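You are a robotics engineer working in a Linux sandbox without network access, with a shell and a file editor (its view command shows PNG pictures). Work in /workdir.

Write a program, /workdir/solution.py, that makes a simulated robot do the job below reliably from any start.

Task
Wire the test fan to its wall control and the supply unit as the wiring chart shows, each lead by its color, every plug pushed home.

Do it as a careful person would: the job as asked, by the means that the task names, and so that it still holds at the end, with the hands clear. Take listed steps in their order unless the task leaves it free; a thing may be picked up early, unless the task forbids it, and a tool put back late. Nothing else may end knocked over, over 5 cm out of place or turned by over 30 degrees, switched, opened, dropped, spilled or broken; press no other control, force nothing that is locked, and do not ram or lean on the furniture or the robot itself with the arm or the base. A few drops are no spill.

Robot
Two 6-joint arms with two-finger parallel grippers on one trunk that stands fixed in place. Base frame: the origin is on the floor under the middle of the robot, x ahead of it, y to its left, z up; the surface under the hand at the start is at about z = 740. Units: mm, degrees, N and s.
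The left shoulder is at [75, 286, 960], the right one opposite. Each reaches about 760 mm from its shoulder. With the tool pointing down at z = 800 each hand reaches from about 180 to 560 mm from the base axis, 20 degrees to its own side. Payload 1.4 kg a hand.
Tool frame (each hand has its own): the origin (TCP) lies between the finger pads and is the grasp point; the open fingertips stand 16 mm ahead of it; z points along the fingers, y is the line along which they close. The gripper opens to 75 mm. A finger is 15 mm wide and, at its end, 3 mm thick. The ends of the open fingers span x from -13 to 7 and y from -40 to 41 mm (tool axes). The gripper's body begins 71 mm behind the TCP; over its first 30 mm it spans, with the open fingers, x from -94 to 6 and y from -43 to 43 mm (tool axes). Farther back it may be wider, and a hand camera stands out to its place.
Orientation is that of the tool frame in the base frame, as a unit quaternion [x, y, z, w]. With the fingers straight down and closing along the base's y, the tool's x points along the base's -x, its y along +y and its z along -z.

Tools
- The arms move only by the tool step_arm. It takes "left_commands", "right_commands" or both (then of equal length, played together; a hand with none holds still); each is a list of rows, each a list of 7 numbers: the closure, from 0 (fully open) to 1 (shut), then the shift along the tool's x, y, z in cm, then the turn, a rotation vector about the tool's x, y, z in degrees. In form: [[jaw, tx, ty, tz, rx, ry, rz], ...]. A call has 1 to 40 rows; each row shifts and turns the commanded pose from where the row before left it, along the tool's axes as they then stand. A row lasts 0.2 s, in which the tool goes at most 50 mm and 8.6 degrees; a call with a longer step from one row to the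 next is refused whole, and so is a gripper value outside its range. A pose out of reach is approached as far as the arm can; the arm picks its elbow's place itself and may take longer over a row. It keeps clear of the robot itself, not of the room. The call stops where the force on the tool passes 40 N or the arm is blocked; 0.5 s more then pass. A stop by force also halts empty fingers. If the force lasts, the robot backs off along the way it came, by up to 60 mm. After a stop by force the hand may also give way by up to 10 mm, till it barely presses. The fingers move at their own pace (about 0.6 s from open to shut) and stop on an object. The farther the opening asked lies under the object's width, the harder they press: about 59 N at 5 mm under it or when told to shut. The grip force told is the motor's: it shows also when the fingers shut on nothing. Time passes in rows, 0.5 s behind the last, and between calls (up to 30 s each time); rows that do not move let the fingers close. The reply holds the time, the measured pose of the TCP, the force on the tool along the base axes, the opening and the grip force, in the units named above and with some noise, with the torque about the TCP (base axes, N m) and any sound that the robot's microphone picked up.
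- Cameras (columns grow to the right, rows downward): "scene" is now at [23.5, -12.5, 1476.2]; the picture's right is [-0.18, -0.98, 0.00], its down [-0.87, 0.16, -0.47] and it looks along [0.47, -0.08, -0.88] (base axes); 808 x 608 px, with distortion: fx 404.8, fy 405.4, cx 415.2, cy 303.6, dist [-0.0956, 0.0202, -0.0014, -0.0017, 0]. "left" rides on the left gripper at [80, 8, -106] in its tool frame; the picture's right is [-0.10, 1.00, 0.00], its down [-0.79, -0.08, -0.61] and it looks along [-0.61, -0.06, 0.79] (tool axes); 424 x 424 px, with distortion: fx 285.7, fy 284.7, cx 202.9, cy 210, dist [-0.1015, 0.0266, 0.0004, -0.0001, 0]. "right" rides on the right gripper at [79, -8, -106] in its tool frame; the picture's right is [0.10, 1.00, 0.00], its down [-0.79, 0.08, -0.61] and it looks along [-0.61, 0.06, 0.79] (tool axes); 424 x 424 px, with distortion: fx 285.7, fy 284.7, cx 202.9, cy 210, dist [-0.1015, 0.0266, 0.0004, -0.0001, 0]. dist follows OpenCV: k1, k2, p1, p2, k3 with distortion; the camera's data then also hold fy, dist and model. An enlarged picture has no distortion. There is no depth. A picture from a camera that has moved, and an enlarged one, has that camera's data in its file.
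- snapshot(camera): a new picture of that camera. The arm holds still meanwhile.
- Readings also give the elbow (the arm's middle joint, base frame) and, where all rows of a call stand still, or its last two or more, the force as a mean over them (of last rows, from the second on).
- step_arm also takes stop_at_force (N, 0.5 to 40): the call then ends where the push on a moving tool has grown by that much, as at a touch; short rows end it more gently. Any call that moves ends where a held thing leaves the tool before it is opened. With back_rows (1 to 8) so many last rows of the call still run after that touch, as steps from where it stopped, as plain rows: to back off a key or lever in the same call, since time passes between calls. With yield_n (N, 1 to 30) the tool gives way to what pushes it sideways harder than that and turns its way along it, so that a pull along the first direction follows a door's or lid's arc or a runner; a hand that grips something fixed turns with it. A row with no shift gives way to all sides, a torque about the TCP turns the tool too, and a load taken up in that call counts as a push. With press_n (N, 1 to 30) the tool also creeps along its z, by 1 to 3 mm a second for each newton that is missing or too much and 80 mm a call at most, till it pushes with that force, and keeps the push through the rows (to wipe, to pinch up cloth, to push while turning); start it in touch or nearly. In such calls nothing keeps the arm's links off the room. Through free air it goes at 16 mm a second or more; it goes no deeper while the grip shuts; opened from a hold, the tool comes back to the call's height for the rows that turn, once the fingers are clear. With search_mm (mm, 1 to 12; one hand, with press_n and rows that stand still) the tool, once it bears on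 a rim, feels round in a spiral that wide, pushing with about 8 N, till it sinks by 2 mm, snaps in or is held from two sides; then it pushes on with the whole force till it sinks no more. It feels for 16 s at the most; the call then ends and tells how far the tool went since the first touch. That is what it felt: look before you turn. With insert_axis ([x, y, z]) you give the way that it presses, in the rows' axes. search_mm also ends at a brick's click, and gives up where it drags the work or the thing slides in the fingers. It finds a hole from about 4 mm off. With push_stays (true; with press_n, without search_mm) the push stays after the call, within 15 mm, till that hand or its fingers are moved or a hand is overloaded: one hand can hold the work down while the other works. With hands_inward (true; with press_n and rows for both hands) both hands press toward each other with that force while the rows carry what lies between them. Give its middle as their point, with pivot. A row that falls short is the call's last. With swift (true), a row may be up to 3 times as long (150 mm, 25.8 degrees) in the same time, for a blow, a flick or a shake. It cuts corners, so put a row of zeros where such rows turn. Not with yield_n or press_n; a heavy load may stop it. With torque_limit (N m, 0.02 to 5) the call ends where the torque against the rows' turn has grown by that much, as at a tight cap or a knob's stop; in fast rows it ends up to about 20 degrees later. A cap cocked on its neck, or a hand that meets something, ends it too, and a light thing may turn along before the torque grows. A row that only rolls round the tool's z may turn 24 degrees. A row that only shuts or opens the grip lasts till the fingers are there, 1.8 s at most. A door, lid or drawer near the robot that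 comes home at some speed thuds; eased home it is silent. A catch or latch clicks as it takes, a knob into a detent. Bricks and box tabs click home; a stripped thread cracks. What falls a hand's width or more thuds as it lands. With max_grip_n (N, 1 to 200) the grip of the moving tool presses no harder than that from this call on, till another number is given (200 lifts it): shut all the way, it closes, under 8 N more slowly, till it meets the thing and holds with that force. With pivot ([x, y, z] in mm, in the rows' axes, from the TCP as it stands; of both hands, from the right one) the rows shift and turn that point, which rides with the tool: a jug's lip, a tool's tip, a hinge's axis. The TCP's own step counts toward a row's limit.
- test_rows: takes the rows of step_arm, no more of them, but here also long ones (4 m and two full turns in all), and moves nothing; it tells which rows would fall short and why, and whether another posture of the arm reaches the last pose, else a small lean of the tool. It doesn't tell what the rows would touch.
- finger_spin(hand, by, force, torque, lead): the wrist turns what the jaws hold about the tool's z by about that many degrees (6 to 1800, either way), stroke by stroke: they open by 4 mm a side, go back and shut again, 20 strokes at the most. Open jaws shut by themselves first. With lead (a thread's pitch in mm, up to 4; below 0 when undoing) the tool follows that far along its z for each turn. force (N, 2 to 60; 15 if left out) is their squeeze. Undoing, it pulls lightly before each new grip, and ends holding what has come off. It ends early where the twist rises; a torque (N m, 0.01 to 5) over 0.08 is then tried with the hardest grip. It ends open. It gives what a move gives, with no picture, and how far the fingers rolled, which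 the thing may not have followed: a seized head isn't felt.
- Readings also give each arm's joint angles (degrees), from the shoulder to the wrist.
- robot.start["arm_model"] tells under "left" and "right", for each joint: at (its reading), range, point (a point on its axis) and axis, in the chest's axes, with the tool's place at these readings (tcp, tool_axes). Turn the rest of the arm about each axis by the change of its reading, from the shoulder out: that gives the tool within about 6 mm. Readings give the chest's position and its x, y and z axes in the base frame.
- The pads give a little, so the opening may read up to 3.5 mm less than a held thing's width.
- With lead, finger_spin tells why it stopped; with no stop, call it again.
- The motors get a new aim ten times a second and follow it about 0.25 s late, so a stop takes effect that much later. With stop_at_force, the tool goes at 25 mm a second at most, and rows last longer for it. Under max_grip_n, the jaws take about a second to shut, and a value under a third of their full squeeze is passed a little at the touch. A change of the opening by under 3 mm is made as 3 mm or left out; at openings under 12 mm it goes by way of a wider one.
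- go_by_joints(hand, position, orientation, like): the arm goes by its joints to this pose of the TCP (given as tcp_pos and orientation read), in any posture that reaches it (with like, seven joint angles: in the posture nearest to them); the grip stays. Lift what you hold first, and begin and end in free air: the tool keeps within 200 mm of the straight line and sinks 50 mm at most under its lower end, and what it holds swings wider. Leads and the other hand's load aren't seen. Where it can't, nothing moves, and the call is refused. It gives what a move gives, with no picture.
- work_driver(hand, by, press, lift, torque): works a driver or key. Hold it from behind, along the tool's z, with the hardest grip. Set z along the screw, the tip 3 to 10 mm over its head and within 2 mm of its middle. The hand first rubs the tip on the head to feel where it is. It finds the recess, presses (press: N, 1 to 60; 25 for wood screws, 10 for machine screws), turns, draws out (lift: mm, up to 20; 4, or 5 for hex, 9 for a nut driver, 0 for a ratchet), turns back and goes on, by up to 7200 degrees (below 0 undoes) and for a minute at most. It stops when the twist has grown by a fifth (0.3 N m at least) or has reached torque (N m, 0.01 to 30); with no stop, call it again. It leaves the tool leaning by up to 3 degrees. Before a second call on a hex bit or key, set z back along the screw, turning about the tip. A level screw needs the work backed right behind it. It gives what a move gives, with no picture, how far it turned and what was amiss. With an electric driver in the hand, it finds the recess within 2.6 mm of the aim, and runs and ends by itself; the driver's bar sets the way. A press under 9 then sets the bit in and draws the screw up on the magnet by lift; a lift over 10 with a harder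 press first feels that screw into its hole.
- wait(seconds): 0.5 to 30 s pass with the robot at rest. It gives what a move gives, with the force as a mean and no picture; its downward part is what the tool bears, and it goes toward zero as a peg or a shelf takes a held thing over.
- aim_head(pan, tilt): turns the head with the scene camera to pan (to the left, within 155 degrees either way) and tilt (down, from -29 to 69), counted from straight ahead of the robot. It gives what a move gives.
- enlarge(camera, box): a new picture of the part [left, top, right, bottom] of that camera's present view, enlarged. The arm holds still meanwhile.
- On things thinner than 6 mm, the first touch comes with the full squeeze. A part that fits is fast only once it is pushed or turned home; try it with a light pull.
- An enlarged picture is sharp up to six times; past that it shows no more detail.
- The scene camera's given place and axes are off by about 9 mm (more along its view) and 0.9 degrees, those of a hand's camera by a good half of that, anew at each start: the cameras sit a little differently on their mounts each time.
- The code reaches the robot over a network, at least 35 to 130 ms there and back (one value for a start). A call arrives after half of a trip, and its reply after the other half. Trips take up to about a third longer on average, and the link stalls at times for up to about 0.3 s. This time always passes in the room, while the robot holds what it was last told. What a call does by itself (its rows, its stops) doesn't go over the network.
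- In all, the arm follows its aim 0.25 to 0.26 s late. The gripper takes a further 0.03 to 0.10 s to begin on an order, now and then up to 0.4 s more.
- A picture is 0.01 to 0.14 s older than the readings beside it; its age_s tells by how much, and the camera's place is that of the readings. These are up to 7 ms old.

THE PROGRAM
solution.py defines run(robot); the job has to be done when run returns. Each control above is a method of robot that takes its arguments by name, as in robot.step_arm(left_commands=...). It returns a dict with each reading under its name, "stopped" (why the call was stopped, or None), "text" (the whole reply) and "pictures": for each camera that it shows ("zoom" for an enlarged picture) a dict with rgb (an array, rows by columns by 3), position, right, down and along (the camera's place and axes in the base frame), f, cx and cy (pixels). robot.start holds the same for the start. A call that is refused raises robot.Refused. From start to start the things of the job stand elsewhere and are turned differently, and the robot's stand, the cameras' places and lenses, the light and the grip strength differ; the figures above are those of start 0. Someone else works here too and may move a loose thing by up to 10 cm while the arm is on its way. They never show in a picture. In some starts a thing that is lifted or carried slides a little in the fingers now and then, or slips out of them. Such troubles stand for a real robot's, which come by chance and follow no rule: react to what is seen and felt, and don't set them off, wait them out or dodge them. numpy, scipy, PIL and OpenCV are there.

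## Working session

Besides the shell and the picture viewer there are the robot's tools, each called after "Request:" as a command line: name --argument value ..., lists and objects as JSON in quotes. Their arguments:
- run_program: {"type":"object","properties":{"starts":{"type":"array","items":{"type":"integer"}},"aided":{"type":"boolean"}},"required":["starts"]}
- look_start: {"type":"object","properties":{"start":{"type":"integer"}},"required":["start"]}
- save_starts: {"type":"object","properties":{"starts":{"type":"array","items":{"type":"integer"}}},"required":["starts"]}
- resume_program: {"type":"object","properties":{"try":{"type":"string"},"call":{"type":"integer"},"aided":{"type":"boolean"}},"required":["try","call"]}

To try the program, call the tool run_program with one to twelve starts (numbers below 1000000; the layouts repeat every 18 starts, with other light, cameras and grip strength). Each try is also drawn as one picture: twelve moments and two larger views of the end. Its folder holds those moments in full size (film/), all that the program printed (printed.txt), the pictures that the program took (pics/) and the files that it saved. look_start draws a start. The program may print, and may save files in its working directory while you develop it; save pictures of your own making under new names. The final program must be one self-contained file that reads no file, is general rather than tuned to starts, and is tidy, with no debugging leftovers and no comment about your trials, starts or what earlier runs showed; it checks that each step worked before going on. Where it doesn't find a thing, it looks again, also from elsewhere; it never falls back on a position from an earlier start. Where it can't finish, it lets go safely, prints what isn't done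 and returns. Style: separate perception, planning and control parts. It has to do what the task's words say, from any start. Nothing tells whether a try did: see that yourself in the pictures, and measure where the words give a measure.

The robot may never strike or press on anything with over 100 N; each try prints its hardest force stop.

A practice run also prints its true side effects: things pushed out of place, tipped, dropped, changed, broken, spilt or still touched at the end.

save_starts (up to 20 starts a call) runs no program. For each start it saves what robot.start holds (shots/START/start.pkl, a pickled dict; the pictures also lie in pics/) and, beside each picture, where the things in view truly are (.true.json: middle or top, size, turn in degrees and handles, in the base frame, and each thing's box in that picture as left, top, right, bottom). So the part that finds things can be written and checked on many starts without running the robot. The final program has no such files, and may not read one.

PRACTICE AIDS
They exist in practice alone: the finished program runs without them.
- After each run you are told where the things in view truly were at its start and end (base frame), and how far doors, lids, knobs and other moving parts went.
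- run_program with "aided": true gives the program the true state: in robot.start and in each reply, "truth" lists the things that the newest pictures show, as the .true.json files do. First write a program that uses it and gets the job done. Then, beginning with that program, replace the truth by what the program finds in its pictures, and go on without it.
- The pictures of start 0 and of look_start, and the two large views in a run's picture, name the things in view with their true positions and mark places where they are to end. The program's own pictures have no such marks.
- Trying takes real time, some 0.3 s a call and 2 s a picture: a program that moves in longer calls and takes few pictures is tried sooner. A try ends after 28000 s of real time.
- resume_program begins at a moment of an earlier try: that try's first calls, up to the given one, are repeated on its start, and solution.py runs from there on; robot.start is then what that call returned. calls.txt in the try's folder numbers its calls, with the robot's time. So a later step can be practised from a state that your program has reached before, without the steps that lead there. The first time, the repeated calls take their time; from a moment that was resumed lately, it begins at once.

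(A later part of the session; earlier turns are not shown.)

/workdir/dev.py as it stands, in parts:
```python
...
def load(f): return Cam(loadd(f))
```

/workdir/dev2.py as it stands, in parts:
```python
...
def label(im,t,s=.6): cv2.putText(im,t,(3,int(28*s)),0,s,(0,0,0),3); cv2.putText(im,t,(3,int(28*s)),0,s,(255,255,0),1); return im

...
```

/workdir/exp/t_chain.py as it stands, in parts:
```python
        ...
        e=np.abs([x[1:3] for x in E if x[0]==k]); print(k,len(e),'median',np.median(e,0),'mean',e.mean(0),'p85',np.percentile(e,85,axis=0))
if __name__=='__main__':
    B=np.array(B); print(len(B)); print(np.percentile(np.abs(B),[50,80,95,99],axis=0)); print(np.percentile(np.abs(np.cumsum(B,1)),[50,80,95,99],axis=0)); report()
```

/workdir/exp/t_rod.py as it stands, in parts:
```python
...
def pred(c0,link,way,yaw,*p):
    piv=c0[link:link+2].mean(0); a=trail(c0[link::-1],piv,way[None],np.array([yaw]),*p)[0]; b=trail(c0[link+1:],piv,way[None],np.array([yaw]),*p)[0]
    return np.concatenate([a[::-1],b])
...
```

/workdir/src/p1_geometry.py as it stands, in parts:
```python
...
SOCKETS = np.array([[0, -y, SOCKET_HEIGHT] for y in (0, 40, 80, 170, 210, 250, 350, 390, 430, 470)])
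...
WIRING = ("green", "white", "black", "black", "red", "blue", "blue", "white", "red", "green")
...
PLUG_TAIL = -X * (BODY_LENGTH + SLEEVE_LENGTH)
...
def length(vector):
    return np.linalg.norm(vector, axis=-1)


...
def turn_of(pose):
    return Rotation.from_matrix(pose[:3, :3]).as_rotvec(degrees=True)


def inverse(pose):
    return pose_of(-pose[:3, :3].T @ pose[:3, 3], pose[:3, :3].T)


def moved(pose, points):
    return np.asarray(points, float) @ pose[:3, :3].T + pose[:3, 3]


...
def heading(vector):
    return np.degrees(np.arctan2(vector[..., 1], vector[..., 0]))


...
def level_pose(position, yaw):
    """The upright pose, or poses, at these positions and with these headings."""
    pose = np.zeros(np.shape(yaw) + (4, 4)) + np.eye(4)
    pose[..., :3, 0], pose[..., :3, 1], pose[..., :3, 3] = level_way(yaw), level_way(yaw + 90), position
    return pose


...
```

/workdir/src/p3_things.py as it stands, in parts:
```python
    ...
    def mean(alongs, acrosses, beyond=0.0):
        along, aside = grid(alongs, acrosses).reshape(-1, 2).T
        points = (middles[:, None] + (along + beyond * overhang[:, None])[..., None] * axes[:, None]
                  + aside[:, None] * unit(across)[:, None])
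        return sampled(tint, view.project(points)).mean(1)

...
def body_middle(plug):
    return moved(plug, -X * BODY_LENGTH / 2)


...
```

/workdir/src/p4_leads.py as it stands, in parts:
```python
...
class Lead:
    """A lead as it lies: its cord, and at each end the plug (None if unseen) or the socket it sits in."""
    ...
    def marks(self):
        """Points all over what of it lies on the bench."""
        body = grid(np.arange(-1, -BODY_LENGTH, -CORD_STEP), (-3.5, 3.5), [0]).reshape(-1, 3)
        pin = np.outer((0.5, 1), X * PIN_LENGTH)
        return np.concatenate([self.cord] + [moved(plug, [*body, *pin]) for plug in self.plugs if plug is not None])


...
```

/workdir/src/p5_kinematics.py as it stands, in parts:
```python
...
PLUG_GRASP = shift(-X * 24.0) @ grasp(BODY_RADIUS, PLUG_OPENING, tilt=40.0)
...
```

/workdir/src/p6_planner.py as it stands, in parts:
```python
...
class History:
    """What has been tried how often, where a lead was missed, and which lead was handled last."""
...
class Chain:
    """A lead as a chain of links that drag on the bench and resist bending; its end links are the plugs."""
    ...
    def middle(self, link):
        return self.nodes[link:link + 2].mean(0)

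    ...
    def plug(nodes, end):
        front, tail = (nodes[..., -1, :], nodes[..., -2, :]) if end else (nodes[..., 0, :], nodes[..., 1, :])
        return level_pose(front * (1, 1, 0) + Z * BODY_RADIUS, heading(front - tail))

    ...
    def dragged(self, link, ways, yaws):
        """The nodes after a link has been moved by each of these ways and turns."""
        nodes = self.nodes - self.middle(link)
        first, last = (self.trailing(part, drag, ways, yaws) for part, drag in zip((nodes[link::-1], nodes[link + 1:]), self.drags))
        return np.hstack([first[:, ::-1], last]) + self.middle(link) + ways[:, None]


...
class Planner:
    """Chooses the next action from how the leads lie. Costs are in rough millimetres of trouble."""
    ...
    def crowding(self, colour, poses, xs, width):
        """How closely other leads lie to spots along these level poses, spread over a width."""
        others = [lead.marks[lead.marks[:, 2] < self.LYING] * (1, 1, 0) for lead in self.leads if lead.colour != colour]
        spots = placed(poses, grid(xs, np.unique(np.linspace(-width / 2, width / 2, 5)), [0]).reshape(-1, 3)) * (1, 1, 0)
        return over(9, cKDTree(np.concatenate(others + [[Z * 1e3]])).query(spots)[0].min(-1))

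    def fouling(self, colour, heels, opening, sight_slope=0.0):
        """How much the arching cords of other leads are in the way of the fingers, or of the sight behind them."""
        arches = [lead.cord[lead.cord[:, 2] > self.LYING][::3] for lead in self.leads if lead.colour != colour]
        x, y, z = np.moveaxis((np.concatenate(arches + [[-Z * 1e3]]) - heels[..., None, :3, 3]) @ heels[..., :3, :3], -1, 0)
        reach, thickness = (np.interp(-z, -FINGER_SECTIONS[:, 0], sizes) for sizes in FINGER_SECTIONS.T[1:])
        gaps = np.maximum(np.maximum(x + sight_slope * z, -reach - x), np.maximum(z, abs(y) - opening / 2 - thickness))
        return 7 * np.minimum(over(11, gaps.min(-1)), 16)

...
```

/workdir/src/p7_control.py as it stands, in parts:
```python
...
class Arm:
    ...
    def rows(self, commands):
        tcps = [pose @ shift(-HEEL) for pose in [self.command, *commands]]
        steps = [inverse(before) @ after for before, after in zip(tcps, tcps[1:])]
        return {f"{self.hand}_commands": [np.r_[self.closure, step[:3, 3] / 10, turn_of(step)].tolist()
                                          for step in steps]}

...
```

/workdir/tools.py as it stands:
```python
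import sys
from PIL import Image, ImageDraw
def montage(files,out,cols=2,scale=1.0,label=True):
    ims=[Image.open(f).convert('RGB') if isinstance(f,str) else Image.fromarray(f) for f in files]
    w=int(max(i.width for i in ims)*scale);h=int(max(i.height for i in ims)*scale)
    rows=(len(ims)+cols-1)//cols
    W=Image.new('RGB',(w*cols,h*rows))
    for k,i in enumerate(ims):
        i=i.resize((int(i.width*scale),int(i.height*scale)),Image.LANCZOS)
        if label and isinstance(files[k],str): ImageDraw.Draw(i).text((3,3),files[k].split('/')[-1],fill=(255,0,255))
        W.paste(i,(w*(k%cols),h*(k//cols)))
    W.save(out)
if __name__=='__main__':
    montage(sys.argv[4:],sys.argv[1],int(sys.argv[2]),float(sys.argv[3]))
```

View /workdir/pics/m.png

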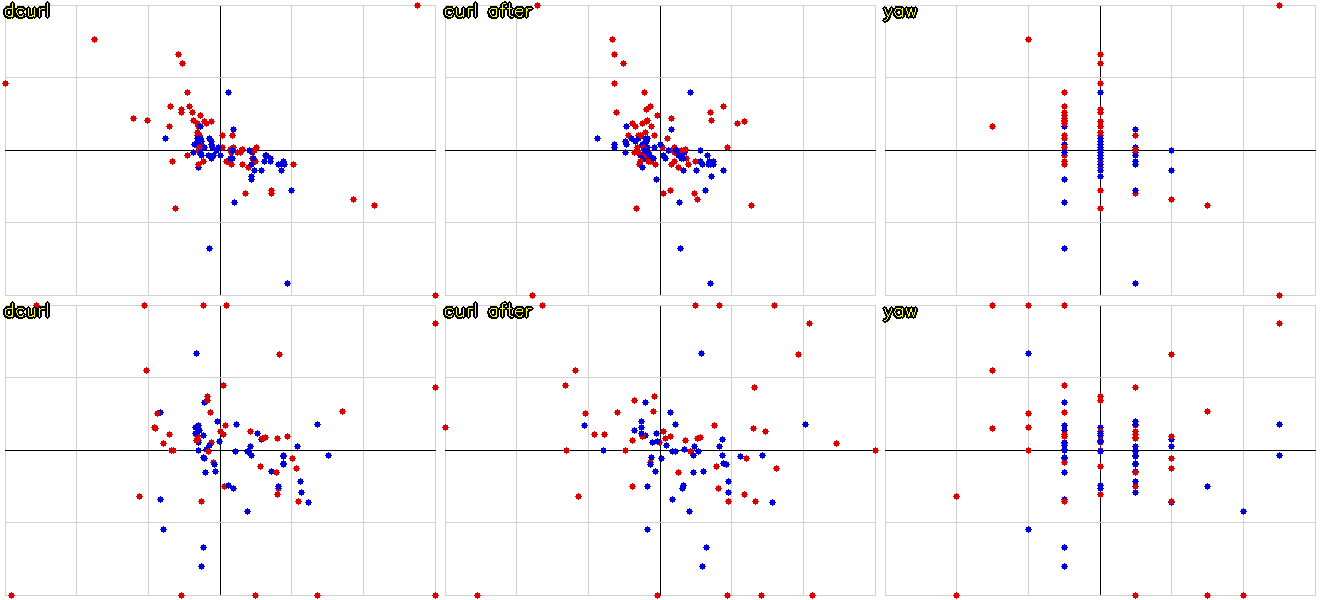

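```bash
cd /workdir && cat > exp/t_s5.py <<'E'
exec(open('/workdir/dev2.py').read())
R=pickle.load(open('exp/stats.pkl','rb')); T={}; rows=[]
for (n,k),r in R.items():
    if not r['action'] or (n,k+1) not in R or r['action'][0]=='PushHome' or n in('021_121',) or (n=='024_163' and k>7): continue
    t,A=r['action']; L=[Lead(*l) for l in r['leads']]; M={l[0]:Lead(*l) for l in R[n,k+1]['leads']}; P=Planner({},WIRING,L,r['gaps'],History())
    if t=='PlugIn': c=P.crowding(A['colour'],A['plug'],(-23,-19),27); h=A['plug']@PLUG_GRASP; f=P.fouling(A['colour'],h,24,.55); kind='P'
    else: h=A['taken']; c=P.crowding(A['colour'],level_pose(moved(h,(-5,0,0)),heading(h[:3,1])+90),(-6,0,6),A['opening']+3); f=P.fouling(A['colour'],h,A['opening']); kind='p' if A['opening']==24 else 'c'
    d=0
    for l in L:
        near=l.marks[length(l.marks-h[:3,3])<22]
        if l.colour!=A['colour'] and len(near): d=max(d,cKDTree(l.marks).query(M[l.colour].marks)[0].max() if l.colour in M else 999)
    fail='With the' in r['text']; taut='taut' in r['text']
    for key in ((kind,'crowd',int(np.digitize(c,[.01,3,5,7]))),(kind,'foul',int(np.digitize(f,[.01,40,80,110])))):
        T.setdefault(key,np.zeros(4,int)); T[key]+=(1,fail,d>60,taut)
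    if d>60: rows.append('%s:%d %s %s c%.1f f%.0f d%.0f'%(n,k,kind,A['colour'],c,f,d))
for k in sorted(T): print(k,T[k])
print('\n'.join(rows))
E
python3 exp/t_s5.py
```

```text
('P', 'crowd', 0) [407  13   2   1]
('P', 'crowd', 1) [14  0  0  0]
('P', 'crowd', 2) [7 1 0 0]
('P', 'crowd', 3) [24 10  4  0]
('P', 'crowd', 4) [31 12  5  0]
('P', 'foul', 0) [412  21   8   0]
('P', 'foul', 1) [38  5  1  0]
('P', 'foul', 2) [14  4  0  0]
('P', 'foul', 3) [5 0 0 0]
('P', 'foul', 4) [14  6  2  1]
('c', 'crowd', 0) [172  16   1   4]
('c', 'crowd', 1) [17  0  0  0]
('c', 'crowd', 2) [4 1 0 0]
('c', 'crowd', 3) [1 0 0 0]
('c', 'crowd', 4) [5 0 3 0]
('c', 'foul', 0) [180  13   4   3]
('c', 'foul', 1) [11  2  0  0]
('c', 'foul', 2) [4 1 0 0]
('c', 'foul', 3) [1 0 0 0]
('c', 'foul', 4) [3 1 0 1]
('p', 'crowd', 0) [129   5   0   4]
('p', 'crowd', 1) [2 0 0 0]
('p', 'crowd', 2) [1 0 0 0]
('p', 'crowd', 3) [2 0 1 0]
('p', 'crowd', 4) [1 0 0 0]
('p', 'foul', 0) [127   3   1   2]
('p', 'foul', 1) [4 0 0 1]
('p', 'foul', 2) [2 1 0 0]
('p', 'foul', 4) [2 1 0 1]
019_65:0 c blue c8.6 f0 d76
019_65:4 P black c7.1 f112 d115
019_66:9 p red c6.7 f0 d111
019_67:0 P blue c0.0 f0 d72
019_73:2 c blue c0.0 f0 d67
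019_73:4 P blue c6.5 f0 d68
019_74:2 P blue c6.7 f0 d135
019_76:10 c red c8.3 f0 d130
019_76:18 P white c8.2 f0 d82
020_109:27 P black c7.9 f112 d69
021_122:6 P black c7.1 f18 d123
024_147:4 P blue c7.2 f0 d116
024_148:2 P blue c6.0 f0 d61
024_148:30 c black c7.6 f0 d115
024_156:9 P white c6.6 f0 d199
024_157:0 P blue c0.0 f0 d71
```

```bash
cd /workdir && cat > exp/t_s6.py <<'E'
exec(open('/workdir/dev2.py').read())
R=pickle.load(open('exp/stats.pkl','rb')); D=[]
for (n,k),r in R.items():
    if not r['action'] or (n,k+1) not in R or r['action'][0]=='PushHome' or 'With the' in r['text'] or 'While' in r['text'] or (n=='024_163' and k>7): continue
    t,A=r['action']; l=[Lead(*l) for l in r['leads'] if l[0]==A['colour']][0]; m=[Lead(*l) for l in R[n,k+1]['leads'] if l[0]==A['colour']]
    if not m or any(l.plugs[e] is None for e in l.loose) or any(m[0].plugs[e] is None for e in m[0].loose) or not m[0].loose: continue
    c=Chain(l); c2=Chain(m[0])
    if t=='Relay':
        link=length(((c.nodes[1:]+c.nodes[:-1])/2-moved(A['taken'],(-5,0,0)))[:,:2]).argmin(); M=A['laid']@inverse(A['taken']); piv=c.middle(link); way=(moved(M,piv)-piv)*(1,1,0); yaw=turn_of(M)[2]; ends=l.loose
    else:
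        e=int(np.allclose(A['plug'],l.plugs[1])); link=e*(len(c.nodes)-2); way=(SOCKETS[A['socket']]+PLUG_TAIL/2-c.middle(link))*(1,1,0); yaw=-heading(A['plug'][:3,0]); ends=[1-e]
    cov=np.zeros(len(c.nodes)); ov=cov.copy()
    for a,b,p,*_ in r['cross']:
        if b==l.colour: cov[length(c.nodes-p).argmin()]=1
        if a==l.colour: ov[length(c.nodes-p).argmin()]=1
    D.append(dict(id='%s:%d'%(n,k),t=t,lead=l,after=m[0],link=link,way=way,yaw=yaw,ends=ends,cov=cov,ov=ov,obs=[q for q in m[0].plugs if q is not None]))
def errs(pred):
    E=[]
    for d in D:
        nodes=pred(d)
        for e in d['ends']:
            p=Chain.plug(nodes,e); x=min(((length(body_middle(q)-body_middle(p)),abs(heading((inverse(p)@q)[:3,0]))) for q in d['obs']),key=sum)
            E.append((d['t']=='PlugIn',len(nodes)-2-d['link'] if e else d['link'],len(d['lead'].loose)==1,*x))
    return np.array(E)
def report(E,t=''):
    g=[E[:,0]==1]+[(E[:,0]==0)&(E[:,1]>=lo)&(E[:,1]<=hi) for lo,hi in((0,0),(1,2),(3,5),(6,9),(10,40))]
    print(t,'%.2f'%score(E),' | '.join('%d: %.0f %.0f'%(m.sum(),*np.median(E[m,3:],0)) for m in g))
def score(E): return np.mean(np.minimum(E[:,3],70)+np.minimum(E[:,4],50))
base=lambda d,g=1:Chain(d['lead']).dragged(d['link'],d['way'][None],np.array([d['yaw']*(g if d['t']=='Relay' else 1)]))[0]
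if __name__=='__main__':
  report(errs(base))
  for g in(.9,.8,.7,.5): report(errs(lambda d:base(d,g)),'g%.1f'%g)
  for s in(120,180,350,500): Chain.STIFFNESS=s*s; report(errs(base),'stiff %d'%s)
  Chain.STIFFNESS=250**2
  for s in(80,250): Chain.LIFTED=s; report(errs(base),'lift %d'%s)
E
time python3 exp/t_s6.py
```

```text
 33.63 226: 25 8 | 122: 8 4 | 62: 10 6 | 58: 30 15 | 27: 32 13 | 125: 8 5
g0.9 33.45 226: 25 8 | 122: 8 4 | 62: 11 6 | 58: 31 14 | 27: 32 13 | 125: 9 5
g0.8 33.55 226: 25 8 | 122: 8 4 | 62: 10 8 | 58: 28 12 | 27: 32 15 | 125: 9 5
g0.7 33.87 226: 25 8 | 122: 8 5 | 62: 10 10 | 58: 26 12 | 27: 32 15 | 125: 10 5
g0.5 34.91 226: 25 8 | 122: 8 7 | 62: 14 14 | 58: 26 14 | 27: 36 15 | 125: 10 5
stiff 120 33.66 226: 23 7 | 122: 8 4 | 62: 12 7 | 58: 17 20 | 27: 25 14 | 125: 10 7
stiff 180 32.74 226: 23 8 | 122: 8 4 | 62: 11 6 | 58: 26 14 | 27: 33 12 | 125: 9 6
stiff 350 34.75 226: 25 8 | 122: 8 4 | 62: 10 5 | 58: 32 16 | 27: 28 15 | 125: 10 5
stiff 500 36.37 226: 26 9 | 122: 8 4 | 62: 10 5 | 58: 34 19 | 27: 40 20 | 125: 10 6
lift 80 33.42 226: 25 8 | 122: 8 4 | 62: 12 7 | 58: 27 13 | 27: 28 14 | 125: 9 5
lift 250 34.23 226: 26 8 | 122: 8 4 | 62: 10 5 | 58: 33 17 | 27: 29 16 | 125: 9 5
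real	0m6.865s
user	0m6.873s
sys	0m0.112s
```

```bash
cd /workdir && cat > exp/v_s6.py <<'E'
__name__='x'; exec(open('/workdir/exp/t_s6.py').read()); ims=[]
for d in D:
    c=Chain(d['lead']); aw=min(len(c.nodes)-2-d['link'] if e else d['link'] for e in d['ends'])
    if d['t']!='Relay' or not 3<=aw<=9: continue
    nodes=base(d); im=np.full((260,380,3),255,np.uint8); mid=c.middle(d['link'])+d['way']/2
    px=lambda p:np.int32(np.c_[190-(p[:,1]-mid[1])*.7,40-p[:,0]*.7])
    n,k=d['id'].split(':')
    for l in R[n,int(k)]['leads']:
        if l[0]!=d['lead'].colour: cv2.polylines(im,[px(Chain(Lead(*l)).nodes)],False,(215,215,215),2)
    for N,col in((c.nodes,(0,0,0)),(nodes,(0,160,255)),(Chain(d['after']).nodes,(255,0,0))): cv2.polylines(im,[px(N)],False,col,2)
    for N,col in((c.nodes,(0,0,0)),(nodes,(0,160,255))): cv2.circle(im,tuple(px(N[d['link']:d['link']+2].mean(0)[None])[0]),6,col,2)
    for p in px(c.nodes[d['cov']>0]): cv2.circle(im,tuple(p),4,(0,200,0),-1)
    ims.append(label(im,d['id']+' %.0f'%d['yaw'],.5))
montage(ims[-30:],'pics/m.png',5,1)
E
python3 exp/v_s6.py
```

```text
(no output)
```

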